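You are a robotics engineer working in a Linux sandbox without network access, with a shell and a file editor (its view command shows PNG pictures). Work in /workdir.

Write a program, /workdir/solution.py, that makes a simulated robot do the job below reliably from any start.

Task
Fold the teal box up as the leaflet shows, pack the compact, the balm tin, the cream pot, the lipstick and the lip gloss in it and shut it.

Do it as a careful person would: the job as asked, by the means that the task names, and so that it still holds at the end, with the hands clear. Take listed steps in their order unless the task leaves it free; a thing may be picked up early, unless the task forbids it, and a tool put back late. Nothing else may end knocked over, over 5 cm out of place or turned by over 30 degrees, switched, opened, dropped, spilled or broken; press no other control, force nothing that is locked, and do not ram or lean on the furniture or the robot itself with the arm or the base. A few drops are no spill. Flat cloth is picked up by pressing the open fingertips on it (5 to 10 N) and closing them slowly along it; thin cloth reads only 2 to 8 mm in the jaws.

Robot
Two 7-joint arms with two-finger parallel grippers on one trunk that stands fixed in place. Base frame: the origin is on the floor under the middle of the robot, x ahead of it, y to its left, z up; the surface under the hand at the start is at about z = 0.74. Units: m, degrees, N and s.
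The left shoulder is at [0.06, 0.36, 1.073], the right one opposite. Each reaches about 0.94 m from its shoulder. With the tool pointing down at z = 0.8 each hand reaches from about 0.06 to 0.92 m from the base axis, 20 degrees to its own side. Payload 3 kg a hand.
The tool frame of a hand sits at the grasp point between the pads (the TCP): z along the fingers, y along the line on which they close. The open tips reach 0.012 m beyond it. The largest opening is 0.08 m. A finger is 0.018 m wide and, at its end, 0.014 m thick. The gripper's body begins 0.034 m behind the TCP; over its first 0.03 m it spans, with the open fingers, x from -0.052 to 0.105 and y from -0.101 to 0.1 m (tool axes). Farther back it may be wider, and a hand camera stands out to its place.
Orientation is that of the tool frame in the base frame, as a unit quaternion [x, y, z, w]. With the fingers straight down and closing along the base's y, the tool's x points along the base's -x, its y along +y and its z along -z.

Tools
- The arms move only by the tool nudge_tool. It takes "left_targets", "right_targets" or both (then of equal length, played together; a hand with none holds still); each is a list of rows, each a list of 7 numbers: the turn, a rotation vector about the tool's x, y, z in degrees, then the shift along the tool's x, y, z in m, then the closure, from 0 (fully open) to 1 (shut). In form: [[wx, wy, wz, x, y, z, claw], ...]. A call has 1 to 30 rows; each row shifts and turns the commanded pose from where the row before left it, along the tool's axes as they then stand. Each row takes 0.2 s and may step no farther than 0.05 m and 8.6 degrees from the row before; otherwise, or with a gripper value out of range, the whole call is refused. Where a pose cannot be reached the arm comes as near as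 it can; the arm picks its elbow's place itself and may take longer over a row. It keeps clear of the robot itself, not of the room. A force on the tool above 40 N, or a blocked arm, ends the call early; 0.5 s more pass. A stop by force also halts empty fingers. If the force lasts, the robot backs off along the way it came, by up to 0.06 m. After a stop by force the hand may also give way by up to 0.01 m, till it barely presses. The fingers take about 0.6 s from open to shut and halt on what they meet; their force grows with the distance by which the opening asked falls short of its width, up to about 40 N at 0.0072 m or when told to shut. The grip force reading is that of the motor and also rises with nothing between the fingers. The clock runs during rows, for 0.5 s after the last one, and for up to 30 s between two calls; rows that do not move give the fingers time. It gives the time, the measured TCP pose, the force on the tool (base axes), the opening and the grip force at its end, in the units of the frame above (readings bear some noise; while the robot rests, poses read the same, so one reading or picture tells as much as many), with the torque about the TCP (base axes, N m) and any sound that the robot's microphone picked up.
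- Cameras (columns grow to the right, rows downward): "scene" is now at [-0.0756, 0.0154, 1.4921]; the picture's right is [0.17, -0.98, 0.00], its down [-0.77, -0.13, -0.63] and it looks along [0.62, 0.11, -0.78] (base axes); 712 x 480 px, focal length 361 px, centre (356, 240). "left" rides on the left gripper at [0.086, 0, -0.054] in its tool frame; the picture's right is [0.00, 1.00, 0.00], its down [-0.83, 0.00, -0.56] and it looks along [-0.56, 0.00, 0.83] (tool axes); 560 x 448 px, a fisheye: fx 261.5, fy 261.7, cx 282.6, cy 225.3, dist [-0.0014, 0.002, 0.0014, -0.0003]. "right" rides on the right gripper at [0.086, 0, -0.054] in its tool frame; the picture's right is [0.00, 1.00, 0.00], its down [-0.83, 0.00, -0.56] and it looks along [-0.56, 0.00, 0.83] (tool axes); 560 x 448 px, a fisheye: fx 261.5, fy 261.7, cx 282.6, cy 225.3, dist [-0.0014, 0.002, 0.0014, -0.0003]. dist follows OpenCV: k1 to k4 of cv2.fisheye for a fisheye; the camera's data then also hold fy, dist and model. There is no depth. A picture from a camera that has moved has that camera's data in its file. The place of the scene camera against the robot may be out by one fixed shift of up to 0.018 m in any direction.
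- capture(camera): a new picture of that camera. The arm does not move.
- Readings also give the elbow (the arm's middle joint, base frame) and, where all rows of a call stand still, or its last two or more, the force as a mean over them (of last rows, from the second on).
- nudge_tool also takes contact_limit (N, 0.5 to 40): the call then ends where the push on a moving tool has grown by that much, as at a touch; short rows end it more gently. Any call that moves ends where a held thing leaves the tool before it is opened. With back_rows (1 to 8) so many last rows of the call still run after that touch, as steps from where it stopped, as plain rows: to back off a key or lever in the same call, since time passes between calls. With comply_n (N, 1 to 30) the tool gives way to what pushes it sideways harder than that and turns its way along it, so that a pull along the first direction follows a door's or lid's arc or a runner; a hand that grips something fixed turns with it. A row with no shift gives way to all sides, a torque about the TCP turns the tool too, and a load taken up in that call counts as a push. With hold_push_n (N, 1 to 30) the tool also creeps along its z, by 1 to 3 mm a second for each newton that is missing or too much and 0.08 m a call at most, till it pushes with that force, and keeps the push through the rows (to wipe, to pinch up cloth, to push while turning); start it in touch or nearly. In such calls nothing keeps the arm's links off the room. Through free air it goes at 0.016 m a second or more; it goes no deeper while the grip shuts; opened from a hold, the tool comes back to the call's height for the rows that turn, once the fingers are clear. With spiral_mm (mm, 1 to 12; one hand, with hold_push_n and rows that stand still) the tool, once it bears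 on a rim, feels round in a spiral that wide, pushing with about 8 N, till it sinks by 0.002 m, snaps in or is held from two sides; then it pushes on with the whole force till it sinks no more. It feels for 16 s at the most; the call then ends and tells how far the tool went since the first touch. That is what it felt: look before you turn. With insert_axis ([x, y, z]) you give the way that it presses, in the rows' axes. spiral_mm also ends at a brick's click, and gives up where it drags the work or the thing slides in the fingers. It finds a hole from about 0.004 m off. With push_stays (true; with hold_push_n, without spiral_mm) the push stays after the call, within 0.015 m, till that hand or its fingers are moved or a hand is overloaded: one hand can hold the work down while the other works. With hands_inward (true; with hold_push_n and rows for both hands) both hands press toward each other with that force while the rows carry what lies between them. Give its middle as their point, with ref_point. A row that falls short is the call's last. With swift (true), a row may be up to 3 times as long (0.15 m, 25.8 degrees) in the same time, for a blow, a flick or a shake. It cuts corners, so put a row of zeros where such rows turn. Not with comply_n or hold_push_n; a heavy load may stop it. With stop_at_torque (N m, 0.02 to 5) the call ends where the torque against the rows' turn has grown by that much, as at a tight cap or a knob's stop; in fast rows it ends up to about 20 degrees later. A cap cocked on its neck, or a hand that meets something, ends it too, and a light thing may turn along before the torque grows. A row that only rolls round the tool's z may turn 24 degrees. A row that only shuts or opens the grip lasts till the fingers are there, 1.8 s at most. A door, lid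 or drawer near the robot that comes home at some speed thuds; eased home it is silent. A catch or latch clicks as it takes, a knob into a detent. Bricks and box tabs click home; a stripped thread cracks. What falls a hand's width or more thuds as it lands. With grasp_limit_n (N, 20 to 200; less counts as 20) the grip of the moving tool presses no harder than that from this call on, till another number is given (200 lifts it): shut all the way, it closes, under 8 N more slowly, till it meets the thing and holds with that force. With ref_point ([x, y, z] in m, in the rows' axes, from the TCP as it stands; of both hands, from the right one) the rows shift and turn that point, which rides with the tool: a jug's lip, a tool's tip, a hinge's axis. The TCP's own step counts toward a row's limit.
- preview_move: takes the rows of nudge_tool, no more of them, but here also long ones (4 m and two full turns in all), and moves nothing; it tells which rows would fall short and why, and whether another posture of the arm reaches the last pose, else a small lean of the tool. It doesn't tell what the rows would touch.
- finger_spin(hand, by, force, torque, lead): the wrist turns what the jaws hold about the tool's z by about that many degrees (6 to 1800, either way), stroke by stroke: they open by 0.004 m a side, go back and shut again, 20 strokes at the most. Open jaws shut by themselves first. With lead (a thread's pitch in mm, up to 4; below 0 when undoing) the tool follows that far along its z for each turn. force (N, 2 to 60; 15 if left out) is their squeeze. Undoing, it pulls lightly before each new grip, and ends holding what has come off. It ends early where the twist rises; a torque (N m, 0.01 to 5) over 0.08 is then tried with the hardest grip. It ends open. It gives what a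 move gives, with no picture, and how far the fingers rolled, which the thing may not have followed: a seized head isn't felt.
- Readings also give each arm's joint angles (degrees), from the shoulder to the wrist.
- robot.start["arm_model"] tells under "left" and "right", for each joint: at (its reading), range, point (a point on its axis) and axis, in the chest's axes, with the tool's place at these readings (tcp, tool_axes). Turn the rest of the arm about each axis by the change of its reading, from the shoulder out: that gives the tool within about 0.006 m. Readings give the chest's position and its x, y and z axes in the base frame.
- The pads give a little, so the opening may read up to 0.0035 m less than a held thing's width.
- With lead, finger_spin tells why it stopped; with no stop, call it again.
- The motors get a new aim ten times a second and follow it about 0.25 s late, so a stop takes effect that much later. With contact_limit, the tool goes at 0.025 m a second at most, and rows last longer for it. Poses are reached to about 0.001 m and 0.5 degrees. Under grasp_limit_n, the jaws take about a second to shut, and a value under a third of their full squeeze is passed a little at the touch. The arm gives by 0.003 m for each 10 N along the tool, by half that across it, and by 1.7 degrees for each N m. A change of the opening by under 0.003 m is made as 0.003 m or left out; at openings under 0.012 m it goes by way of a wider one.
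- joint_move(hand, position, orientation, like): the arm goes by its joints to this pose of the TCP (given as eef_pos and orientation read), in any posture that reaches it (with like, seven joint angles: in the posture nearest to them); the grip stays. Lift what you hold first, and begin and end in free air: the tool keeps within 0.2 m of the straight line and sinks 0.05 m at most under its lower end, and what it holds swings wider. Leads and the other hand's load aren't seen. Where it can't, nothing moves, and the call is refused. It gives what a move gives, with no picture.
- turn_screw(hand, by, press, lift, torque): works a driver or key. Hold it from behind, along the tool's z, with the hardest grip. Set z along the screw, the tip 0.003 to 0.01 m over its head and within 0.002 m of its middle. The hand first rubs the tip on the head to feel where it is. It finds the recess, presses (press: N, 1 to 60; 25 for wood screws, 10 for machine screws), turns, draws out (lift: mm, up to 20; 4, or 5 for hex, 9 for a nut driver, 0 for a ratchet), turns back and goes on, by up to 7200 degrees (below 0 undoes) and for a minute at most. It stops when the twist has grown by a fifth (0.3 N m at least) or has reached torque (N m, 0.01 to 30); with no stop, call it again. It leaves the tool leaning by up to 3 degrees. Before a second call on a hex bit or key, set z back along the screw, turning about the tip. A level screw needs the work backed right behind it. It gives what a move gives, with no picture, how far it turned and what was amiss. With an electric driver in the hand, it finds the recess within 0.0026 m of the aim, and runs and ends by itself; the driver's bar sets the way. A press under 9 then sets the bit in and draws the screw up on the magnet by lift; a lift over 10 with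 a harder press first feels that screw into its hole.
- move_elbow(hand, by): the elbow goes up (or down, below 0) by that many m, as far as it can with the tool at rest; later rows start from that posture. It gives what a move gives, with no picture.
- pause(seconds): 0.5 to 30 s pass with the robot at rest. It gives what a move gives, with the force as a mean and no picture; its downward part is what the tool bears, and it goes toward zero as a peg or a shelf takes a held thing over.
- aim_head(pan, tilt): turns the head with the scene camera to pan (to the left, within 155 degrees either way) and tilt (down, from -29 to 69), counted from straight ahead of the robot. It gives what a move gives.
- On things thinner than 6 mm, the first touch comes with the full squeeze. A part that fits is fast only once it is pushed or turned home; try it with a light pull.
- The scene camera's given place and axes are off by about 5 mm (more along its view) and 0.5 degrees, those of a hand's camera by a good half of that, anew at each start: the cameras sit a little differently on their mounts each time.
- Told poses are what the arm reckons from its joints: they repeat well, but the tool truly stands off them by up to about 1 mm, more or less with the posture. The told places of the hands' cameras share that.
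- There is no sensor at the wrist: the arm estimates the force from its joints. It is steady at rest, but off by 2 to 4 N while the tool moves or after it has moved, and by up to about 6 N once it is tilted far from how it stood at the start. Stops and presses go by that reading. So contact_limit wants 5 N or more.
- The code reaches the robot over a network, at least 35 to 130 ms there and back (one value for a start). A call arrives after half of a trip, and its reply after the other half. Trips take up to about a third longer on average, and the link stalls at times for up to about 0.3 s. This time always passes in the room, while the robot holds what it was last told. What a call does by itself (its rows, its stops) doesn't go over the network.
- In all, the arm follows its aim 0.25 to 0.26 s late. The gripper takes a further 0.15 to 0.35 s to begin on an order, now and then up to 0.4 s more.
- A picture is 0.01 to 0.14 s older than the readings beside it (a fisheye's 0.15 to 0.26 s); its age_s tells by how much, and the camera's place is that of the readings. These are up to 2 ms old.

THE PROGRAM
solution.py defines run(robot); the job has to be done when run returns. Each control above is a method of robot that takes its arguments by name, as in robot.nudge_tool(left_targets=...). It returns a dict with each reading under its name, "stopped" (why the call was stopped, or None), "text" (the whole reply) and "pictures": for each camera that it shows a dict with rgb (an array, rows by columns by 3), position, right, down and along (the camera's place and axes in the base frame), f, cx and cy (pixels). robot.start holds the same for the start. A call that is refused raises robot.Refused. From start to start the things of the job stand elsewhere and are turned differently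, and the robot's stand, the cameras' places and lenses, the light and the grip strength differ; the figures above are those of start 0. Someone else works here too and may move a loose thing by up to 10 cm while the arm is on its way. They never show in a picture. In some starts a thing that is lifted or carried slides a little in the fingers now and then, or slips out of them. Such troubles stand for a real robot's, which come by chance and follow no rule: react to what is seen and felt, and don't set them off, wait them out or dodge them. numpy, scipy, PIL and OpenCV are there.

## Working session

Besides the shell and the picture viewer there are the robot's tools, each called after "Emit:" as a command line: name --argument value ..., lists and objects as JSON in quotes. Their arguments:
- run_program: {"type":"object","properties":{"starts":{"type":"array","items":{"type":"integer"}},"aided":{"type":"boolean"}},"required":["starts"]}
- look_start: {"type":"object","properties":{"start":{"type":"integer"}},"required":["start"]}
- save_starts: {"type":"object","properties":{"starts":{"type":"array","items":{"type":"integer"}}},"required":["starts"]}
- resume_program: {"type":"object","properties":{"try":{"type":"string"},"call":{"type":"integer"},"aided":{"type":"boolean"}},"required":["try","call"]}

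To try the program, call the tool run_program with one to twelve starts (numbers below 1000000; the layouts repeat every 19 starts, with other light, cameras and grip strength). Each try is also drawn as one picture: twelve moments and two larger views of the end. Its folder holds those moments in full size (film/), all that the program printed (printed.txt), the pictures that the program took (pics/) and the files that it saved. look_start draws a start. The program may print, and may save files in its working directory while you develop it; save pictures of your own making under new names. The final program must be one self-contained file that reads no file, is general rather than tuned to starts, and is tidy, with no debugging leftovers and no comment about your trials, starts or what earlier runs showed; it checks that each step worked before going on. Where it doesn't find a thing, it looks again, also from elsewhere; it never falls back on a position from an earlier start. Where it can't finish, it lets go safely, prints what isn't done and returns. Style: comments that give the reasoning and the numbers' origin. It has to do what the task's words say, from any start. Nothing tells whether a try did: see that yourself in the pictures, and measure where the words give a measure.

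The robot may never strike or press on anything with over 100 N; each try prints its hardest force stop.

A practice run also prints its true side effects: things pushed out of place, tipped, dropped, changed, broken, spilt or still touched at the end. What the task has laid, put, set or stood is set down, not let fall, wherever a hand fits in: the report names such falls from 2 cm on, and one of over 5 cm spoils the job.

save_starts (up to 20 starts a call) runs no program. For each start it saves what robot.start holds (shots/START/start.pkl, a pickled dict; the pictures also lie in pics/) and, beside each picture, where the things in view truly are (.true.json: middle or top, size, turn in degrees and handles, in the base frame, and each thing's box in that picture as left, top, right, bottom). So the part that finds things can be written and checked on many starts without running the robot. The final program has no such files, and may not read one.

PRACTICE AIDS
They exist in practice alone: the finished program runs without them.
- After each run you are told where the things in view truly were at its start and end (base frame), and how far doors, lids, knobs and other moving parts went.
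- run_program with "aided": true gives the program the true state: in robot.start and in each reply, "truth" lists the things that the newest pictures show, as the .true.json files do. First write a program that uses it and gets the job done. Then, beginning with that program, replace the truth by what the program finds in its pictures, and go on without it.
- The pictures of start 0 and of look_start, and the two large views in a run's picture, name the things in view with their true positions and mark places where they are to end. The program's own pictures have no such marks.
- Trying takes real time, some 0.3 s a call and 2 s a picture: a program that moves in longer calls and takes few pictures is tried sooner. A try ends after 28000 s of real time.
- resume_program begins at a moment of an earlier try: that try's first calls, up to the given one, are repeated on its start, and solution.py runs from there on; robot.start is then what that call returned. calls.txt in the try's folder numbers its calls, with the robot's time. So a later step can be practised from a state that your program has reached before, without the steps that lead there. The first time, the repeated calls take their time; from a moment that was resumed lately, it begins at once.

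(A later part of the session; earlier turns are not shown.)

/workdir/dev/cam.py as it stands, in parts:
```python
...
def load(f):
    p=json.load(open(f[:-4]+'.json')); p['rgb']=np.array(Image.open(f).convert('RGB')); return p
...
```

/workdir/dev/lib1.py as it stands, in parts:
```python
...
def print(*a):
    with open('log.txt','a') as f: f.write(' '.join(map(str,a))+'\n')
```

```bash
cd /workdir && cat src/h_pack.py; cat dev/trace.py; cat build.sh
```

```text
# ------------------------------------------------------------------- packing

GRIP_HEIGHT = 7.5      # tips above a thing's foot; in the box the gripper's body then just clears the walls
GRIP_FORCE = 20        # the gentlest grip there is; the pot would crack under the full squeeze
CARRY_HEIGHT = 68      # takes a thing's foot 6 over the walls
# Where each thing goes (x, y, the hand's heading). Of the layouts that hold all five in one layer,
# this one was optimised for the widest gap, about 6, round each thing and the fingers that set it down.
LAYOUT = {"compact": (36, 30, 94), "balm tin": (52, -34, 141), "cream pot": (-43, 37, 90),
          "lipstick": (-53, -27, 80), "lip gloss": (-5, -16, 92)}
INSIDE = Thing("inside", (200, 140, 0), "teal", 180)


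class Packer(Folder):
    """Packing with the left hand, on whose side the goods lie."""

    def __init__(self, robot):
        super().__init__(robot)
        self.carried = None

    def in_box(self, thing):
        return INSIDE.distance(self.box.into(thing.place.origin)) < 0

    def clearance(self, thing, points):
        """The least distance from points in the base frame to the tray's walls and the other goods."""
        walls = np.abs(INSIDE.distance(self.box.into(points)) - 3) - 3
        return min([walls.min()] + [other.distance_from(points).min() for other in self.others(thing)])

    def finger_room(self, thing, place, heading):
        """How much wider than the thing each jaw can open at this heading."""
        finger = along_outline(rectangle(-FINGER_SIDE, FINGER_SIDE, 0, FINGER), 5)[0] + [0, thing.width / 2]
        fingers = Frame(place.origin, self.box.yaw + heading).out(lifted(np.r_[finger, -finger], 0))
        return self.clearance(thing, fingers)

    def room(self, thing, place, heading):
        """The gap round a thing and the fingers, were it set down there."""
        return min(self.clearance(thing, thing.footprint(place)), self.finger_room(thing, place, heading))

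    def headroom(self, thing, at, axes):
        """How far the gripper's body and camera stay over the board and the other goods."""
        middles, radii = (values[6:] for values in hand_balls(self.box.out(at), self.box.axes @ axes, 0))
        tops = [other.height * (other.distance_from(middles) < radii) for other in self.others(thing)]
        return np.min(self.box.into(middles)[:, 2] - radii - np.max([0 * radii, *tops], axis=0))

    def rim_room(self, thing, at, axes, gap):
        """How far the thick roots of the fingers stay from the rim of the walls, counted up to 1."""
        half = gap / 2 + FINGER_ROOT
        distances = INSIDE.distance(at + lifted(rectangle(-FINGER_SIDE, FINGER_SIDE, -half, half), -45) @ axes.T)
        return min(-distances.max() if self.in_box(thing) else distances.min() - 6, 1)

    def grip_pose(self, thing, heading):
        """Where the tips go, the tool's axes and the gap to come down with."""
        gap = thing.width + 2 * np.clip(self.finger_room(thing, thing.place, heading) / 2, 3, 10)
        at = self.box.into(thing.place.origin) + GRIP_HEIGHT * Z
        # Leaning toward the shoulder adds reach, and takes the gripper's body away from the leaflet.
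        lean = max((self.radius(LEFT, thing.place.origin) - MOST_RADIUS + 5) / 3,
                   6 * len(thing.blocked) * (self.overreach(thing.place.origin[None]) > -60))
        inward = unit((self.box.into(self.shoulders[LEFT]) - at) * [1, 1, 0])
        axes = turn(np.cross(Z, inward), min(lean, 30)) @ down(heading)
        # Beside a wall the jaws open less and, if that isn't enough, the hand tilts away from it.
        choices = [(axes, gap)] + [(axes @ turn(X, tilt), thing.width + 7) for tilt in (0, 5, -5, 10, -10, 15, -15)]
        axes, gap = max(choices, key=lambda choice: self.rim_room(thing, at, *choice))
        corners = lifted(rectangle(-12, 12, -gap / 2 - 16, gap / 2 + 16), 0) @ axes.T
        ground = np.where(self.board.distance_from(self.box.out(at + corners)) < 4, 0, -BOARD_HEIGHT)
        at[2] = max(at[2] + CARD * self.in_box(thing), np.max(ground - corners[:, 2]) + 2)
        return at, axes, gap

    def grip_heading(self, thing):
        """A heading with room for the hand; near 165 the gripper's body lies across the leaflet's way."""
        def merit(heading):
            at, axes, gap = self.grip_pose(thing, heading)
            return (min(self.finger_room(thing, thing.place, heading), 14) + min(self.headroom(thing, at, axes), 8)
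                    + self.rim_room(thing, at, down(heading), gap) - 0.03 * abs(heading - 165)
                    - 8 * sum(cosd(heading - other) ** 2 for other in thing.blocked))

        step = 15 if thing.round else 90 if thing.length == thing.width else 180
        first = 0 if thing.round else (thing.place.yaw - self.box.yaw + 15) % step
        return max(np.arange(first - 15, 240, step), key=merit)

    def search_for(self, thing):
        """Look all over the board, the table behind it and the box."""
        views = []
        for heading in (150, 90):
            views += [self.view_from(LEFT, [0, y, 160], heading) for y in (40, 200, 360)] + self.survey_views()
            if self.spot_thing(thing, views, self.board.place.moved(170, -50), (370, 260)):
                return
        thing.place = None
        raise Trouble(f"the {thing.name} was not found")

    def come_over(self, thing):
        """Look at a thing with the camera above it, where its height doesn't matter, then from the grip's line.

        Returns the heading to grip it with.
        """
        def shift(before):  # of its coloured part, which is seen best
            middle = (thing.coloured - 1) / 2 * thing.length * X
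            return np.linalg.norm((thing.place.out(middle) - before.out(middle))[:2])

        for _ in range(5):
            if thing.place is None:
                self.search_for(thing)
            before, heading = thing.place, self.grip_heading(thing)
            station = lifted(self.box.into(before.origin)[:2], 105) - 55 * vec(cosd(heading), sind(heading), 0)
            station[1] = max(station[1], -40)  # the open lid stands behind
            if not self.spot_thing(thing, [self.view_from(LEFT, station, heading)], before, (160, 160)):
                thing.place = None
            elif shift(before) < 15:
                place, heading = thing.place, self.grip_heading(thing)
                at, axes, _ = self.grip_pose(thing, heading)
                self.travel(LEFT, self.before_leaflet(at - 60 * axes[:, 2], axes), axes, FULL_GAP)
                if self.spot_thing(thing, [self.snap(LEFT)], place, (160, 160)) and shift(place) < 10:
                    thing.place = place
                    return heading
        raise Trouble(f"the {thing.name} was not seen in the same place twice")

    def holding(self):
        """The jaws are told to shut, and something keeps them apart."""
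        return self.gaps[LEFT] == 0 and self.gap(LEFT) > 6

    def pick(self, thing):
        """Grip a thing and lift it just over its neighbours."""
        heading = self.come_over(thing)
        (at, axes, gap), start = self.grip_pose(thing, heading), self.aim(LEFT)
        above = at - 34 * axes[:, 2]
        self.move(LEFT, Way(gap=gap))
        if self.feel(LEFT, Way(above, step=5), Way(at, step=2.5)):
            if self.tip(LEFT)[2] > at[2] + 5:
                thing.blocked.append(heading)
                self.move(LEFT, Way(self.aim(LEFT) - 30 * axes[:, 2], step=8), Way(start, step=15))
                raise Trouble(f"the hand met something on the way down to the {thing.name}")
            self.move(LEFT, Way(self.aim(LEFT) + 1.5 * Z))
        self.move(LEFT, Way(gap=0), grasp_limit_n=GRIP_FORCE)
        if abs(self.gap(LEFT) - thing.width) > 7:
            raise Trouble(f"the jaws did not close on the {thing.name}")
        self.carried, thing.packed, thing.blocked = thing, False, []
        self.move(LEFT, Way(above, step=10), Way(self.before_leaflet(above, axes), step=20))

    def carry(self, thing, goal, axes=None):
        """Carry the held thing over `goal`, as low as the way allows."""
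        start = self.aim(LEFT)
        path = np.linspace(start[:2], goal[:2], int(np.linalg.norm(goal[:2] - start[:2]) / 25) + 2)
        heights = np.where(INSIDE.distance(path) < max(thing.length / 2, 45) + 30, CARRY_HEIGHT, 40)
        first = Rotation.from_matrix(self.box.axes.T @ self.aims[LEFT][1])
        swing = np.zeros(3) if axes is None else (first.inv() * Rotation.from_matrix(axes)).as_rotvec()
        try:
            self.move(LEFT, *(Way([*point, z], (first * Rotation.from_rotvec(swing * part)).as_matrix(), step=28)
                              for point, z, part in zip(path, heights, np.linspace(0, 1, len(path)))))
        finally:
            thing.place = self.box.moved(*self.tip(LEFT)[:2], thing.place.yaw)
        if not self.holding():
            raise Trouble(f"the {thing.name} slipped out of the fingers")

    def set_down(self, thing, level, slack):
        """Lower the held thing till it stands, and let go. False, still holding it, if it lands too high."""
        at = lifted(self.aim(LEFT)[:2], level + GRIP_HEIGHT)
        self.feel(LEFT, Way(at + 12 * Z, step=4), Way(at - 12 * Z, step=1.3))
        if self.tip(LEFT)[2] > at[2] + 11:
            self.move(LEFT, Way(lifted(at[:2], CARRY_HEIGHT + 10), step=10))
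            return False
        self.move(LEFT, Way(gap=min(self.gap(LEFT) + slack, FULL_GAP)))
        self.carried = None
        self.move(LEFT, Way(at + 22 * Z, step=8), Way(lifted(at[:2], 100)))
        return True

    def put_on_board(self, thing):
        """Set the held thing down on a free part of the board, where it lies flat and in easy reach."""
        def merit(at):
            point, axes = self.box.out(at), self.box.axes.T @ self.aims[LEFT][1]
            return (min(self.clearance(thing, point[None]), INSIDE.distance(at) * (at[1] > 0) - 15, 75)
                    + 3 * min(self.headroom(thing, at + GRIP_HEIGHT * Z, axes), 8)
                    - 0.05 * np.linalg.norm(at - self.aim(LEFT)) - max(self.radius(LEFT, point) - 740, 0))

        spots = self.board.place.out(lifted(list(product(range(0, 381, 15), range(-105, 106, 15))), 0))
        self.carry(thing, max(self.box.into(spots), key=merit))
        if not self.set_down(thing, 4, 18):
            raise Trouble(f"there was no free place for the {thing.name}")

    def empty_hand(self):
        """Set down what the left hand may still hold after a mishap."""
        if self.carried is not None:
            self.squeeze(LEFT, *[Way()] * 6)  # empty jaws take about a second to shut
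            if self.holding():
                self.put_on_board(self.carried)
            self.carried = None

    def place_in_box(self, thing):
        """The planned place (x, y, heading, level), else the roomiest one, else the top of a packed thing."""
        def room(spot):
            return self.room(thing, self.box.moved(*spot), spot[2])

        spot = LAYOUT[thing.name]
        if room(spot) < 3:
            spot = max(product(*(value + np.arange(-12, 13, 3) for value in spot)), key=room)
        if room(spot) < 1.5:
            spot = max(product(range(-70, 71, 7), range(-49, 50, 7), range(60, 240, 30)), key=room)
        bases = [other for other in self.goods if other.packed and other.width > 45]
        if room(spot) < 1 and bases:
            return (*np.clip(self.box.into(bases[0].place.origin)[:2], -40, 40), 180, CARD + bases[0].height)
        return (*spot, CARD)

    def pack(self, thing):
        """Put one thing in its place. One that leans on the board's edge or lies far off is laid handy first."""
        self.empty_hand()
        if thing.blocked and thing.place is not None and not self.in_box(thing):
            self.bring_home()
        self.hover(LEFT, [-20, 60, 140], down(110), FULL_GAP)
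        self.settle(LEFT)
        self.pick(thing)
        if self.board.distance_from(thing.place.origin) > -8 or self.radius(LEFT, thing.place.origin) > MOST_RADIUS:
            self.put_on_board(thing)
            self.pick(thing)
        x, y, heading, level = self.place_in_box(thing)
        self.carry(thing, vec(x, y), down(heading))
        if not self.refit(self.snap(LEFT)):
            x, y, heading, level = self.place_in_box(thing)
        self.carry(thing, vec(x, y), down(heading))
        if not self.set_down(thing, level, 8):
            self.put_on_board(thing)
            raise Trouble(f"the {thing.name} met something in the box")
        thing.place = self.box.moved(x, y, heading)
        view = self.view_from(LEFT, [x, max(y - 55, -40), 105], 90)
        thing.packed = self.spot_thing(thing, [view], thing.place, (60, 60)) and self.in_box(thing)
        if not thing.packed:
            raise Trouble(f"the {thing.name} is not seen in the box")


# ------------------------------------------------------------------ shutting

def behind_lid(slope):
    """The right fingers on the lid's outer face. It first takes the back wall up, then bends at its own crease."""
    back = np.interp(slope, [0, 45, 100], [0, 45, 89])
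    lean = np.interp(slope, [15, 35, 60, 120, 180], [-35, -45, -45, -25, -10])
    touch = lid_point(back, slope, 10, LID - 15, -CARD / 2)
    if slope < 45:  # at first the lid's edge rides on the side of the fingers
        touch = lid_point(back, slope, 10, LID, -CARD / 2) - 15 * vec(0, sind(lean), cosd(lean))
    return Way(touch - FINGER_SIDE * vec(0, cosd(lean), -sind(lean)), down(270, 0, lean), step=12)


def on_lid(rise, out=70, back=89.5):
    """The right fingers `out` from the hinge on a lid that is still open by `rise` degrees."""
    heel = 2 * FINGER_SIDE * sind(max(25 - rise, 0))  # on a lid flatter than their end, the rear corner bears
    touch = lid_point(back, 180 - rise, 10, out, -CARD / 2 - heel)
    return Way(touch - FINGER_SIDE * vec(0, cosd(25), sind(25)), down(270, 0, -25), step=12)


def on_tuck(rise, bend, out):
    """The left fingers `out` from the hinge on that lid's tuck, which is bent by `bend` degrees."""
    hinge = lid_point(87, 180 - rise, 0, LID, 0)  # its spring keeps the back wall 3 degrees short of upright
    touch = hinge + turn(X, rise - bend) @ [0, out, CARD / 2]
    return Way(touch + FINGER_SIDE * vec(0, cosd(28), -sind(28)), down(90, 0, 28), step=12)


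class Job(Packer):
    """Shutting the lid, and the order of all steps."""

    def swing_lid(self):
        """The right hand comes under the open lid and takes it over to 26 degrees short of shut."""
        self.pin_front_wall()
        under = behind_lid(15)
        self.move(RIGHT, Way([50, -330, 200], down(270, 0, -20), 0), Way(under.at + [0, -50, 30], under.axes), under)
        self.angles.setdefault("lid", 0)
        self.move(RIGHT, *map(behind_lid, range(20, 121, 5)))
        self.move(LEFT, Way([-20, 85, 70], step=5), Way([-20, 220, 140], down(90, 0, 28)))  # loaded, the box stays put
        self.move(RIGHT, *map(behind_lid, range(125, 166, 5)), on_lid(20, 110), on_lid(26))

    def regain_lid(self):
        """A lid that has been bent before is pushed at its hinge, with the left fingers as a stop for the box.

        Pushed at its edge it would sink before the back wall is up, and its wings would jam on the back ears.
        """
        self.hover(LEFT, [-20, 90, 140], down(90), 0)
        self.move(LEFT, Way([-20, 95, 90], down(90, 0, 40)), Way([-20, 95, 40], step=15), Way([-20, 83, 40], step=4))
        push = [on_lid(130 - back, 8, back) for back in np.linspace(35, 89.5, 12)]
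        self.travel(RIGHT, push[0].at - 90 * Y, push[0].axes, 0)
        self.move(RIGHT, *push)
        # The fingers slide out along the lid and a little back, which takes their pull off the box.
        self.move(RIGHT, on_lid(36, 16), on_lid(30, 24), on_lid(26, 32), on_lid(30, 80), on_lid(29))
        self.move(LEFT, Way([-20, 130, 50], step=10), Way([-20, 220, 140], down(90, 0, 28)))
        self.move(RIGHT, on_lid(26))

    def tuck_in(self):
        """Bent in past the right angle, the tuck's edge passes about 7 inside the front wall as the lid sinks.

        The fingers keep rubbing toward the tuck's hinge. That presses the lid up against
        the right hand, whose friction is what keeps the box from sliding off.
        """
        first = on_tuck(26, 35, 36)
        self.move(LEFT, Way([0, 200, 170], first.axes, 0), Way(first.at + [0, 10, 20]), first)
        self.move(LEFT, *(on_tuck(26, bend, np.interp(bend, [56, 105], [36, 27])) for bend in range(42, 106, 7)))
        for rise, bend, out in ((23, 107, 26), (20, 107, 25), (17, 107, 24), (14, 104, 21), (10, 98, 13)):
            self.play({LEFT: [on_tuck(rise, bend, out)], RIGHT: [on_lid(rise)]})
        self.move(LEFT, Way(self.aim(LEFT) + [0, 15, 8], step=5), Way([0, 220, 150]))

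    def lid_is_shut(self):
        """From behind, the lid's free edge shows against the bare board. Only a tuck that is in holds it down."""
        self.travel(RIGHT, self.within_reach(RIGHT, [10, -130, 150]), down(270, 0, -12), FULL_GAP)
        view = self.snap(RIGHT)
        self.park(RIGHT)
        self.angles.update(back=89, lid=91, tuck=90)
        frame, share = fit_box([view], self.box, self.angles)  # it may have slid a little under the two hands
        if share > 0.8:
            self.box = frame
        return self.measure(view, "lid", range(94, 0, -2)) >= 86

    def size_up_lid(self):
        """After a mishap the lid has sprung open or sticks with its tuck half in, and the box may have slid."""
        view = self.view_from(LEFT, [-70, 130, 160], 130)
        choices = [dict(back=back, lid=lid, tuck=55) for back, lid in product(range(30, 91, 5), range(0, 91, 5))]
        for _ in range(2):
            self.angles.update(best_folds(view, self.box, self.angles, choices))
            self.box, _ = search_box(view, self.box, self.angles, 60, 12)

    def shut(self):
        if "lid" in self.angles:
            self.size_up_lid()
        if self.angles.get("lid", 0) < 15:
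            self.swing_lid()
            self.tuck_in()
        elif self.angles["back"] + self.angles["lid"] < 160:
            self.regain_lid()
            self.tuck_in()
        else:
            self.travel(RIGHT, on_lid(26).at, on_lid(26).axes, 0)
        self.move(RIGHT, Way(on_lid(0.8).at, step=1.5), Way(), Way())
        self.unpin(RIGHT)
        self.wait(10)  # time for a badly tucked lid to creep open
        if not self.lid_is_shut():
            raise Trouble("the lid did not stay shut")

    def recover(self):
        self.empty_hand()
        self.let_go()

    def attempt(self, step, *arguments, tries=4):
        """Do a step; after a mishap, clear the hands and take it up anew. Tells whether it got done."""
        trouble = None
        for _ in range(tries):
            try:
                if trouble is not None:
                    self.recover()
                if isinstance(trouble, Lost):
                    self.scan_for_box()
                step(*arguments)
                return True
            except Trouble as mishap:
                print(f"Mishap: {mishap}.")
                trouble = mishap
        return False

    def work(self, undone):
        """The whole job. Each step that has worked is struck off the list `undone`."""
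        folding = {"finding the blank": (self.survey,),
                   "folding the near side": (self.fold_near_side,),
                   "folding the far side": (self.fold_far_side,),
                   "folding the back ears": (self.fold_ears, BACK),
                   "folding the front ears": (self.fold_ears, FRONT),
                   "locking the front wall": (self.fold_front_wall,),
                   "folding the far wing": (self.fold_wing, FAR),
                   "folding the near wing": (self.fold_wing, NEAR),
                   "folding the tuck": (self.fold_tuck,),
                   "raising the back wall": (self.raise_back_wall,)}
        packing = {f"packing the {thing.name}": (self.pack, thing) for thing in self.goods}
        undone += [*folding, *packing, "shutting the lid"]
        for name, step in folding.items():
            if not self.attempt(*step):
                return
            undone.remove(name)
        # A thing that fails gets another turn after the others, which may have been in its way.
        for name in 2 * list(packing):
            if name in undone and self.attempt(*packing[name]):
                undone.remove(name)
        if len(undone) == 1 and self.attempt(self.shut):
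            undone.clear()


def run(robot):
    job, undone = Job(robot), []
    try:
        job.work(undone)
    finally:
        if not job.attempt(job.recover):
            undone.append("parking the hands")
        print("Not done: " + ", ".join(undone) + "." if undone else "The box is folded, packed and shut.")


# ---- development tracing (truth is only logged, never used) ----
import pickle, traceback, sys, os
def log(*a):
    with open('log.txt','a') as f: f.write(' '.join(map(str,a)).replace(', ',',')+'\n')
def r1(v): return np.round(v,1).tolist()
_P=Job
class Job(_P):
    n=0; T={}; pics=0
    def call(s,name,**k):
        r=_P.call(s,name,**k); s.n+=1; s.pics+=name=='capture'
        s.T.update({t['name']:t for t in r.get('truth',[])})
        ex=[l for l in r['text'].split('\n') if l and not l.startswith(('left_','right_','chest','head','clock','stops so far')) and 'joints allow a turn' not in l]
        if name!='capture' and ex: log('   !',s.n,' | '.join(ex).replace('the force on the tool','force').split('; the commanded')[0][:130],r1(s.tip(LEFT)),r1(s.tip(RIGHT)))
        return r
    def ang(s): return ' '.join(''.join(w[0] for w in n.split()[2:])+f"={t['now']:.0f}" for n,t in sorted(s.T.items()) if 'now' in t and abs(t['now'])>0.6)
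    def err(s,n,f):
        b=s.T.get(n)
        return f"err{r1((f.origin-1000*np.array(b['centre']))[:2])},{(f.yaw-b['yaw']+45)%90-45:.1f}" if b else ''
    def refit(s,view):
        b=s.box; q=fit_box([view],b,s.angles)[1]
        if q<0.8: pickle.dump((view.picture,view.mount,view.clear>0,b.origin,b.yaw,dict(s.angles)),open(f'fit{s.n}.pkl','wb'))
        try: return _P.refit(s,view)
        finally: log(f'  {s.n} fit q{q:.2f} d{r1(b.into(s.box.origin)[:2])},{s.box.yaw-b.yaw:.1f}',s.err('teal box',s.box),sys._getframe(2).f_code.co_name)
    def measure(s,view,name,ch):
        a=_P.measure(s,view,name,ch); log(f'  {s.n} angle',name,round(a)); return a
    def size_up_front_wall(s):
        _P.size_up_front_wall(s); log('  sized',[s.angles[k] for k in ('front','rim','inner')],s.ang())
    def size_up_lid(s):
        _P.size_up_lid(s); log('  sized',[s.angles[k] for k in ('back','lid')],s.err('teal box',s.box),s.ang())
    def bear(s,h,g,l):
        r=_P.bear(s,h,g,l); log(f'  {s.n} bear',h[0],r,r1(s.tip(h)[2]),r1(s.aim(h)[2]),r1(s.now[h+'_wrist_force'][2])); return r
    def calibrate(s,h,st):
        v=_P.calibrate(s,h,st); log('  cal',h,r1(s.mounts[h]),r1(s.box.origin),s.err('teal box',s.box)); return v
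    def arrange(s,*a,**k):
        b=s.box; _P.arrange(s,*a,**k)
        if b is not s.box: log('  drag to',r1(s.box.origin[:2]),r1((s.box.origin-s.board.place.origin)[:2]))
    def spot_thing(s,t,views,area,ext):
        r=_P.spot_thing(s,t,views,area,ext); log(f'  {s.n} spot',t.name,r,f'{LAST[0]:.2f}',r1(s.box.into(LAST[1].origin)),s.err(t.name,LAST[1]))
        b=s.T.get(t.name)
        if not r or b and np.linalg.norm((LAST[1].origin-1000*np.array(b['centre']))[:2])>4:
            pickle.dump(([(v.picture,v.mount,v.clear>0) for v in views],freeze([t,s.board,area,s.goods]),ext,b),open(f'spot{s.n}_{t.name[-3:]}.pkl','wb'))
        return r
    def attempt(s,step,*a,**k):
        def traced(*a):
            try: step(*a)
            except Exception as e:
                log('FAIL',s.n,repr(e)[:120],[(f.name,f.lineno) for f in traceback.extract_tb(sys.exc_info()[2])][1:4],s.ang()); raise
        ok=_P.attempt(s,traced,*a,**k); log('DONE' if ok else 'GAVEUP',s.n,f"{s.now['clock']:.0f}s",step.__name__,s.ang() if step.__name__!='pack' else a[0].name)
        return ok
_ft=find_thing
def find_thing(*a):
    global LAST
    LAST=_ft(*a); return LAST
_P2=Job
VERBOSE=('fold_front_wall','shut')
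class Job(_P2):
    k=0; skip=0; verbose=False
    def __init__(s,robot):
        if robot.start['clock']==0: return _P2.__init__(s,robot)
        import glob
        S=[pickle.load(open(f,'rb')) for f in glob.glob('/workdir/runs/*/state*.pkl')]
        b=min(S,key=lambda d:abs(d['now']['clock']-robot.start['clock'])/1e4+sum(np.abs(np.array(d['now'][k])-robot.start[k]).sum() for k in ('left_eef_pos','right_eef_pos')))
        s.__dict__.update(thaw(b)); s.robot=robot; s.skip=s.k; s.k=0
    def call(s,name,**k):
        r=_P2.call(s,name,**k)
        if name in('nudge_tool','joint_move'):
            h=k.get('hand') or (LEFT if 'left_targets' in k else RIGHT); A=s.ang().split()
            log('    ~',s.n,h[0],r1(s.tip(h)),r1(s.gap(h)),np.round(s.now[h+'_wrist_force']).astype(int).tolist(),'q',*np.round(s.now[h+'_joint angles'][:3]).astype(int),' '.join(a for a in A if a not in getattr(s,'A',[]))); s.A=A
        return r
    def attempt(s,step,*a,**k):
        s.k+=1
        if s.k<=s.skip: return True
        s.verbose=step.__name__ in VERBOSE
        ok=_P2.attempt(s,step,*a,**k)
        d={k:v for k,v in s.__dict__.items() if k not in ('robot','skip')}; d['now']={k:v for k,v in s.now.items() if k!='pictures'}
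        pickle.dump(freeze(d),open(f'state{s.k}.pkl','wb')); return ok
def freeze(o):
    if isinstance(o,(Frame,Thing)): return {'__c':type(o).__name__,**freeze(o.__dict__)}
    if isinstance(o,dict): return {k:freeze(v) for k,v in o.items()}
    return [freeze(v) for v in o] if isinstance(o,list) else o
def thaw(o):
    if isinstance(o,dict):
        d={k:thaw(v) for k,v in o.items()}
        if '__c' not in d: return d
        r=object.__new__(globals()[d.pop('__c')]); r.__dict__.update(d); return r
    return [thaw(v) for v in o] if isinstance(o,list) else o
#!/bin/sh
# ./build.sh -> traced build; ./build.sh final -> plain
cd /workdir; cat src/[a-h]_*.py > solution.py; [ "$1" = final ] || cat dev/trace.py >> solution.py
python -m pyflakes solution.py 2>/dev/null; python -c "import solution"
```

View /workdir/runs/056_start102/film.png

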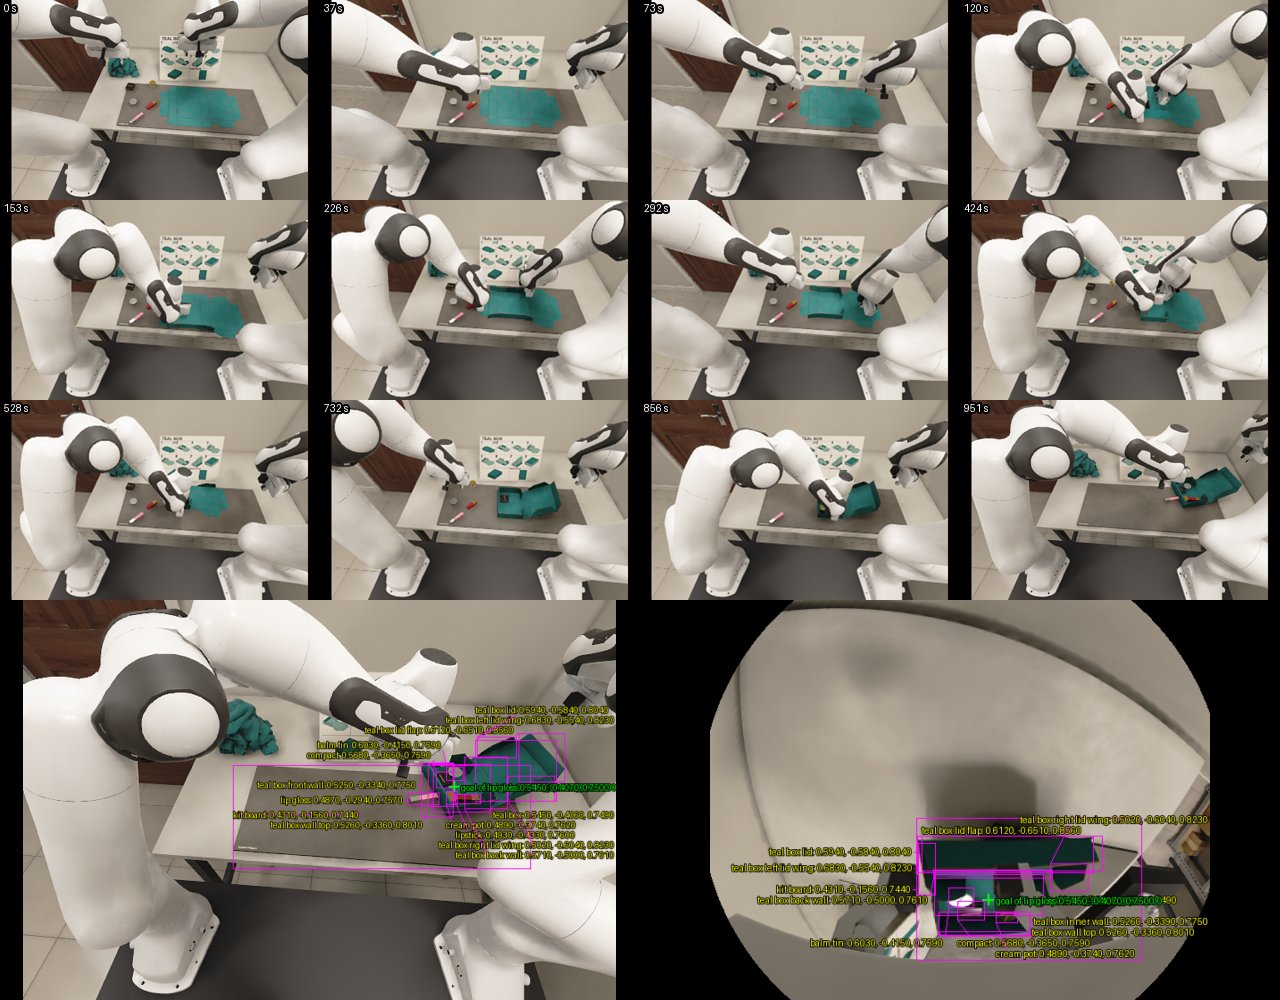

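```bash
cd /workdir; cat src/d_things.py; ls runs/056_start102/pics | head -200 | tr '\n' ' '; ls runs/056_start102/film; wc runs/056_start102/calls.txt; head -c 1500 runs/056_start102/calls.txt
```

```text
# ---------------------------------------------------- the board and the goods

BOARD_HEIGHT = 8.0


def ramp(values, low, high):
    return np.clip((values - low) / (high - low), 0, 1)


def colour_maps(rgb):
    """How far each pixel has each colour. Ratios of the channels don't change with shade."""
    red, green, blue = np.moveaxis(rgb + 8, -1, 0)
    warm, yellow = (red - green) / (red + green), (green - blue) / (green + blue)
    maps = {"red": ramp(warm, 0.25, 0.4) * ramp(yellow, 0.25, 0.15),
            "gold": ramp(yellow, 0.12, 0.25) * ramp(warm, -0.05, 0.0),
            "pink": ramp(warm - yellow, 0.08, 0.16) * ramp(warm, 0.38, 0.3),
            "teal": ramp(warm, -0.15, -0.28)}
    maps["plain"] = 1 - sum(maps.values())
    maps["dark"] = -1.3 * np.log(np.maximum(red, green)) - 0.8 * maps["teal"]
    maps["bluish"] = 4 * ramp(warm, 0.06, -0.08)  # thin teal print on metal is only this faint
    return maps


class Thing:
    """A flat-topped thing whose length runs along its own x.

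    `coloured` is the share of its length that has its colour, `bevel` the rounding
    of its top's edge and `ink` the colour of the lettering across its middle.
    """

    def __init__(self, name, size, colour, symmetry, coloured=1.0, bevel=0.0, ink=None):
        self.name, self.colour, self.symmetry = name, colour, symmetry
        self.coloured, self.bevel, self.ink = coloured, bevel, ink
        self.length, self.width, self.height = size
        self.round = symmetry == 0
        self.place = None      # a Frame under its middle
        self.packed = False
        self.blocked = []      # headings at which the hand met something on its way to it

    def distance(self, points):
        """From points in the thing's own frame to its outline; below 0 inside."""
        if self.round:
            return np.linalg.norm(points[..., :2], axis=-1) - self.width / 2
        beyond = np.abs(points[..., :2]) - [self.length / 2, self.width / 2]
        return np.linalg.norm(np.maximum(beyond, 0), axis=-1) + np.minimum(beyond.max(axis=-1), 0)

    def distance_from(self, points):
        """The same for points in the base frame."""
        return self.distance(self.place.into(points))

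    def footprint(self, place):
        """Points all over it, in the base frame, if it stood at `place`."""
        grid = lifted(list(product(np.linspace(-0.5, 0.5, 11), repeat=2)), 0) * [self.length, self.width, 0]
        return place.out(grid[self.distance(grid) < 0.5])

    def templates(self, yaw, grain):
        """Weights for the two edge maps along its outline, for its face, the ring round it and its lettering."""
        count = int(np.hypot(self.length, self.width) / 2 / grain + 18 / grain)
        line = np.arange(-count, count + 1) * grain
        own = lifted(np.stack(np.meshgrid(line, line), axis=-1), 0) @ turn(Z, yaw)
        distance = self.distance(own)
        slope_y, slope_x = np.gradient(distance, grain)
        rim = np.exp(-((distance + self.bevel) / (grain + self.bevel / 2)) ** 2)
        face = (distance < -1) & (own[..., 0] < self.length * (self.coloured - 0.5))
        ring = (distance < 16) & ~face & (np.abs(distance) > 1)
        letters = np.all(np.abs(own[..., :2]) < [0.34 * self.length, 3], axis=-1)
        rim, face, ring, letters = (weights / weights.sum() for weights in (rim, face, ring, letters))
        straight, slanted = slope_x ** 2 - slope_y ** 2, 2 * slope_x * slope_y
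        return np.float32([rim * straight, rim * slanted, face, ring, letters - face])


def new_goods():
    """The goods with their sizes, the wide ones first: they need the most room for the fingers."""
    return [Thing("compact", (54, 54, 18), "dark", 180, bevel=1.4, ink="gold"),
            Thing("balm tin", (50, 50, 19), "plain", 0, bevel=0.7, ink="bluish"),
            Thing("cream pot", (44, 44, 24), "gold", 0),
            Thing("lipstick", (74, 21, 21), "red", 360, coloured=0.66),
            Thing("lip gloss", (96, 18, 18), "pink", 360, coloured=0.66)]


def plan_maps(views, points, thing, grain):
    """Edge directions and a thing's colour and ink on a level grid of points, averaged over the views.

    Only what lies at the grid's height falls together in all views, so the
    top of a thing stands out from its sides, its shadow and its highlights.
    """
    total, weight = 0, 0
    reach = 5 if thing.colour == "dark" else 2  # within this, the strongest edge drowns the others
    for view in views:
        pixels = np.float32(view.project(points))
        rgb = cv2.remap(view.rgb, pixels, None, cv2.INTER_LINEAR)
        seen = cv2.erode(cv2.remap(view.clear, pixels, None, cv2.INTER_NEAREST), np.ones((3, 3)))
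        seen *= np.float32(200 / np.linalg.norm(points - view.place, axis=-1)) ** 3  # near views are sharper
        slope_x, slope_y = (cv2.Sobel(np.log(rgb + 15), -1, *order) / 8 for order in ((1, 0), (0, 1)))
        xx, yy, xy = (np.mean(a * b, axis=-1) for a, b in ((slope_x, slope_x), (slope_y, slope_y), (slope_x, slope_y)))
        # Faint edges count like strong ones, down to the grain of the picture (1.5 % a pixel).
        strength = cv2.dilate(xx + yy, np.ones((3, 3)), iterations=int(np.ceil(reach / grain))) + 0.015 ** 2
        colours = colour_maps(rgb)
        ink = colours.get(thing.ink, np.zeros_like(seen))
        total = total + seen * np.array([(xx - yy) / strength, 2 * xy / strength, colours[thing.colour], ink])
        weight = weight + seen
    return np.float32(total / (weight + 1e-6)), np.float32(weight > 0)


def match_thing(views, thing, area, extent, grain, yaws, allowed):
    """The best place for a thing that stands at the level of the frame `area`, and its score (up to 2)."""
    xs, ys = (np.arange(-half, half + grain, grain) for half in extent)
    points = area.out(lifted(np.stack(np.meshgrid(xs, ys), axis=-1), thing.height))
    (straight, slanted, colour, ink), seen = plan_maps(views, points, thing, grain)
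    free, best = allowed(points), (-np.inf, None)

    def weighed(image, weights):
        return cv2.filter2D(image, -1, weights, borderType=cv2.BORDER_CONSTANT)

    for yaw in yaws:
        on_straight, on_slanted, face, ring, letters = thing.templates(yaw, grain)
        edges = 1.5 * (weighed(straight, on_straight) + weighed(slanted, on_slanted))
        shown = weighed(seen, face)
        inside, outside = weighed(colour, face) / (shown + 1e-3), weighed(colour, ring) / (weighed(seen, ring) + 1e-3)
        # Bare metal has no colour of its own: there the outline has to tell.
        tint = edges + inside - 1 if thing.colour == "plain" else np.tanh(1.3 * (inside - outside))
        lettering = np.minimum(weighed(ink, letters), np.clip(edges, 0, 0.6))  # it counts only within an outline
        score = np.where(free & (shown > 0.6), edges + tint + lettering, -1)
        spot = np.unravel_index(score.argmax(), score.shape)
        if score[spot] > best[0]:
            best = score[spot], Frame(points[spot] - thing.height * Z, area.yaw + yaw)
    return best


def find_board(views, box):
    """The board under the blank; its own x runs across the robot, like its length."""
    board = Thing("board", (880, 340, 0), "dark", 180)
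    board.place = Frame(box.origin, 90)
    for grain, yaws in ((6.0, np.arange(-24, 25, 1.5)), (2.5, np.arange(-1.2, 1.3, 0.3))):
        score, board.place = match_thing(views, board, board.place, (600, 330), grain, yaws,
                                         lambda points: np.linalg.norm(points - box.origin, axis=-1) < 160)
    if score < 0.6:
        raise Trouble("the board under the blank was not found")
    return board


def find_thing(views, thing, board, area, extent, others):
    """Look for one of the goods within `extent` of `area`, away from the `others`. Returns (score, place)."""
    def allowed(points):
        right_level = np.abs(np.clip(board.distance_from(points), -12, 12) - (12 if drop else -12)) < 18
        on_table = board.place.into(points)[..., 1] < board.width / 2 + 20  # its edge is just before the board
        return np.all([right_level, on_table, *(other.distance_from(points) > 4 for other in others)], axis=0)

    found = []
    turns, near = thing.symmetry or 180 * bool(thing.ink), [thing.length / 2 + 25] * 2
    for drop in (0.0, BOARD_HEIGHT):
        level = Frame([*area.origin[:2], board.place.origin[2] - drop], area.yaw)
        _, place = match_thing(views, thing, level, extent, 2.0, range(0, turns + 1, 8), allowed)
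        if board.distance_from(thing.footprint(place)).min() < 0:
            place = place.moved(0, 0, z=drop * 0.6)  # it leans on the board's edge
        found.append(match_thing(views, thing, place, near, 0.8, range(-6, 7) if turns else [0], allowed))
    return max(found, key=lambda entry: entry[0])


000_left.json 000_left.png 000_right.json 000_right.png 000_scene.json 000_scene.png 002_scene.json 002_scene.png 013_left.json 013_left.png 016_left.json 016_left.png 020_left.json 020_left.png 023_left.json 023_left.png 027_left.json 027_left.png 030_left.json 030_left.png 034_left.json 034_left.png 037_left.json 037_left.png 043_right.json 043_right.png 047_right.json 047_right.png 051_right.json 051_right.png 054_right.json 054_right.png 058_right.json 058_right.png 064_left.json 064_left.png 073_left.json 073_left.png 084_right.json 084_right.png 092_left.json 092_left.png 099_left.json 099_left.png 105_right.json 105_right.png 114_right.json 114_right.png 123_left.json 123_left.png 131_left.json 131_left.png 138_left.json 138_left.png 164_right.json 164_right.png 189_left.json 189_left.png 192_left.json 192_left.png 196_left.json 196_left.png 199_left.json 199_left.png 205_left.json 205_left.png 213_right.json 213_right.png 217_left.json 217_left.png 225_left.json 225_left.png 250_left.json 250_left.png 256_left.json 256_left.png 261_right.json 261_right.png 269_right.json 269_right.png 278_left.json 278_left.png 285_left.json 285_left.png 293_left.json 293_left.png 298_right.json 298_right.png 305_right.json 305_right.png 314_left.json 314_left.png 319_left.json 319_left.png 325_right.json 325_right.png 332_right.json 332_right.png 342_left.json 342_left.png 349_left.json 349_left.png 355_left.json 355_left.png 370_right.json 370_right.png 373_left.json 373_left.png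 376_left.json 376_left.png 381_left.json 381_left.png 384_left.json 384_left.png 391_left.json 391_left.png 398_left.json 398_left.png 401_left.json 401_left.png 406_left.json 406_left.png 409_left.json 409_left.png 416_left.json 416_left.png 423_left.json 423_left.png 426_left.json 426_left.png 431_left.json 431_left.png 434_left.json 434_left.png 445_left.json 445_left.png 448_left.json 448_left.png 455_left.json 455_left.png 463_left.json 463_left.png 466_left.json 466_left.png 470_left.json 470_left.png 473_left.json 473_left.png 480_left.json 480_left.png 488_left.json 488_left.png 491_left.json 491_left.png 495_left.json 495_left.png 498_left.json 498_left.png 505_left.json 505_left.png 513_left.json 513_left.png 516_left.json 516_left.png 00_0s.png
01_37s.png
02_73s.png
03_120s.png
04_153s.png
05_226s.png
06_292s.png
07_424s.png
08_528s.png
09_732s.png
10_856s.png
11_951s.png
  491  1964 10441 runs/056_start102/calls.txt
1 1.1 s pause
2 1.2 s capture
3 4.9 s nudge_tool
4 6.3 s joint_move
5 9.8 s nudge_tool
6 15.3 s nudge_tool
7 16.5 s nudge_tool
8 19.2 s nudge_tool
9 20.3 s pause
10 20.4 s capture
11 22.2 s nudge_tool
12 23.3 s pause
13 23.4 s capture
14 27.8 s nudge_tool
15 28.9 s pause
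16 29.0 s capture
17 31.4 s nudge_tool
18 32.5 s pause
19 32.5 s capture
20 37.3 s nudge_tool
21 38.4 s pause
22 38.5 s capture
23 40.1 s nudge_tool
24 41.2 s pause
25 41.3 s capture
26 42.9 s nudge_tool
27 44.0 s pause
28 44.1 s capture
29 45.7 s nudge_tool
30 46.8 s pause
31 46.9 s capture
32 60.7 s nudge_tool
33 61.8 s joint_move
34 63.2 s nudge_tool
35 64.3 s pause
36 64.3 s capture
37 67.2 s nudge_tool
38 68.2 s pause
39 68.3 s capture
40 73.2 s nudge_tool
41 74.2 s pause
42 74.3 s capture
43 76.0 s nudge_tool
44 77.0 s pause
45 77.1 s capture
46 80.3 s nudge_tool
47 81.4 s pause
48 81.5 s capture
49 84.5 s nudge_tool
50 85.3 s nudge_tool
51 87.9 s nudge_tool
52 89.0 s pause
53 89.0 s capture
54 90.0 s nudge_tool
55 92.0 s nudge_tool
56 93.8 s nudge_tool
57 95.6 s nudge_tool
58 100.4 s nudge_tool
59 101.5 s pause
60 101.5 s capture
61 107.4 s nudge_tool
62 120.0 s pause
63 122.0 s nudge_tool
64 124.8 s nudge_tool
65 125.8 s joint_move
66 127.7 s nudge_tool
67 128.8 s pause
68 128.9 s capture
69 131.3 s nudge_tool
70 132.3 s joint_move
71 133.7 s nudge_tool
72 134.4 s joint_move
73 136.8 s nudge_tool
74 137.9 s pause
75 138.0 s capture
76 140.5 s nudge_tool
77 144.3 s nudge_tool
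78 145.2 s nudge_tool
79 1
```

```bash
cd /workdir && tail -45 runs/056_start102/calls.txt | tr '\n' ';'; cat dev/crop.py; python dev/crop.py 3 0.9 0,0,560,448 runs/056_start102/pics/{463,466,470,473,480,488,491,495,498,505,513,516}_left.png; for k in 463 466 470 473 480 488 491 495 498 505 513 516; do python -c "
import json;d=json.load(open('runs/056_start102/pics/${k}_left.json'));print($k,[round(x,3) for x in d['position']], [k for k in d if k not in ('position','right','down','along','f','fy','cx','cy','dist','model')])"; done
```

```text
447 870.2 s capture;448 873.6 s nudge_tool;449 874.7 s pause;450 874.8 s capture;451 879.0 s nudge_tool;452 883.6 s nudge_tool;453 885.4 s nudge_tool;454 886.9 s nudge_tool;455 890.9 s nudge_tool;456 892.0 s pause;457 892.1 s capture;458 894.4 s nudge_tool;459 899.1 s nudge_tool;460 900.5 s nudge_tool;461 901.9 s nudge_tool;462 903.4 s nudge_tool;463 904.5 s pause;464 904.6 s capture;465 907.4 s nudge_tool;466 908.4 s pause;467 908.5 s capture;468 910.5 s nudge_tool;469 913.2 s nudge_tool;470 915.6 s nudge_tool;471 916.6 s joint_move;472 918.7 s nudge_tool;473 919.7 s joint_move;474 922.0 s nudge_tool;475 924.7 s nudge_tool;476 926.9 s nudge_tool;477 928.0 s joint_move;478 929.1 s nudge_tool;479 929.9 s joint_move;480 932.5 s nudge_tool;481 934.6 s nudge_tool;482 936.8 s nudge_tool;483 938.0 s joint_move;484 939.1 s nudge_tool;485 939.9 s joint_move;486 943.0 s nudge_tool;487 945.8 s nudge_tool;488 948.0 s nudge_tool;489 948.8 s joint_move;490 950.0 s nudge_tool;491 950.8 s joint_move;import sys
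from PIL import Image
# usage: crop.py cols scale x0,y0,x1,y1 files...
cols,sc=int(sys.argv[1]),float(sys.argv[2]); b=tuple(map(int,sys.argv[3].split(',')))
ims=[Image.open(f).convert('RGB').crop(b).resize((int((b[2]-b[0])*sc),int((b[3]-b[1])*sc)),Image.BICUBIC) for f in sys.argv[4:]]
w,h=ims[0].size; W=Image.new('RGB',(w*cols,h*((len(ims)+cols-1)//cols)))
for i,im in enumerate(ims): W.paste(im,(w*(i%cols),h*(i//cols)))
W.save('/workdir/m.png')
463 [0.398, -0.079, 0.919] ['age_s']
466 [0.39, -0.006, 0.954] ['age_s']
470 [0.389, 0.113, 0.919] ['age_s']
473 [0.348, 0.15, 0.881] ['age_s']
480 [0.403, -0.088, 0.882] ['age_s']
488 [0.39, -0.1, 0.919] ['age_s']
491 [0.391, -0.005, 0.954] ['age_s']
495 [0.288, 0.191, 0.919] ['age_s']
498 [0.248, 0.228, 0.881] ['age_s']
505 [0.433, -0.075, 0.881] ['age_s']
513 [0.462, -0.218, 0.918] ['age_s']
516 [0.425, -0.111, 0.955] ['age_s']
```

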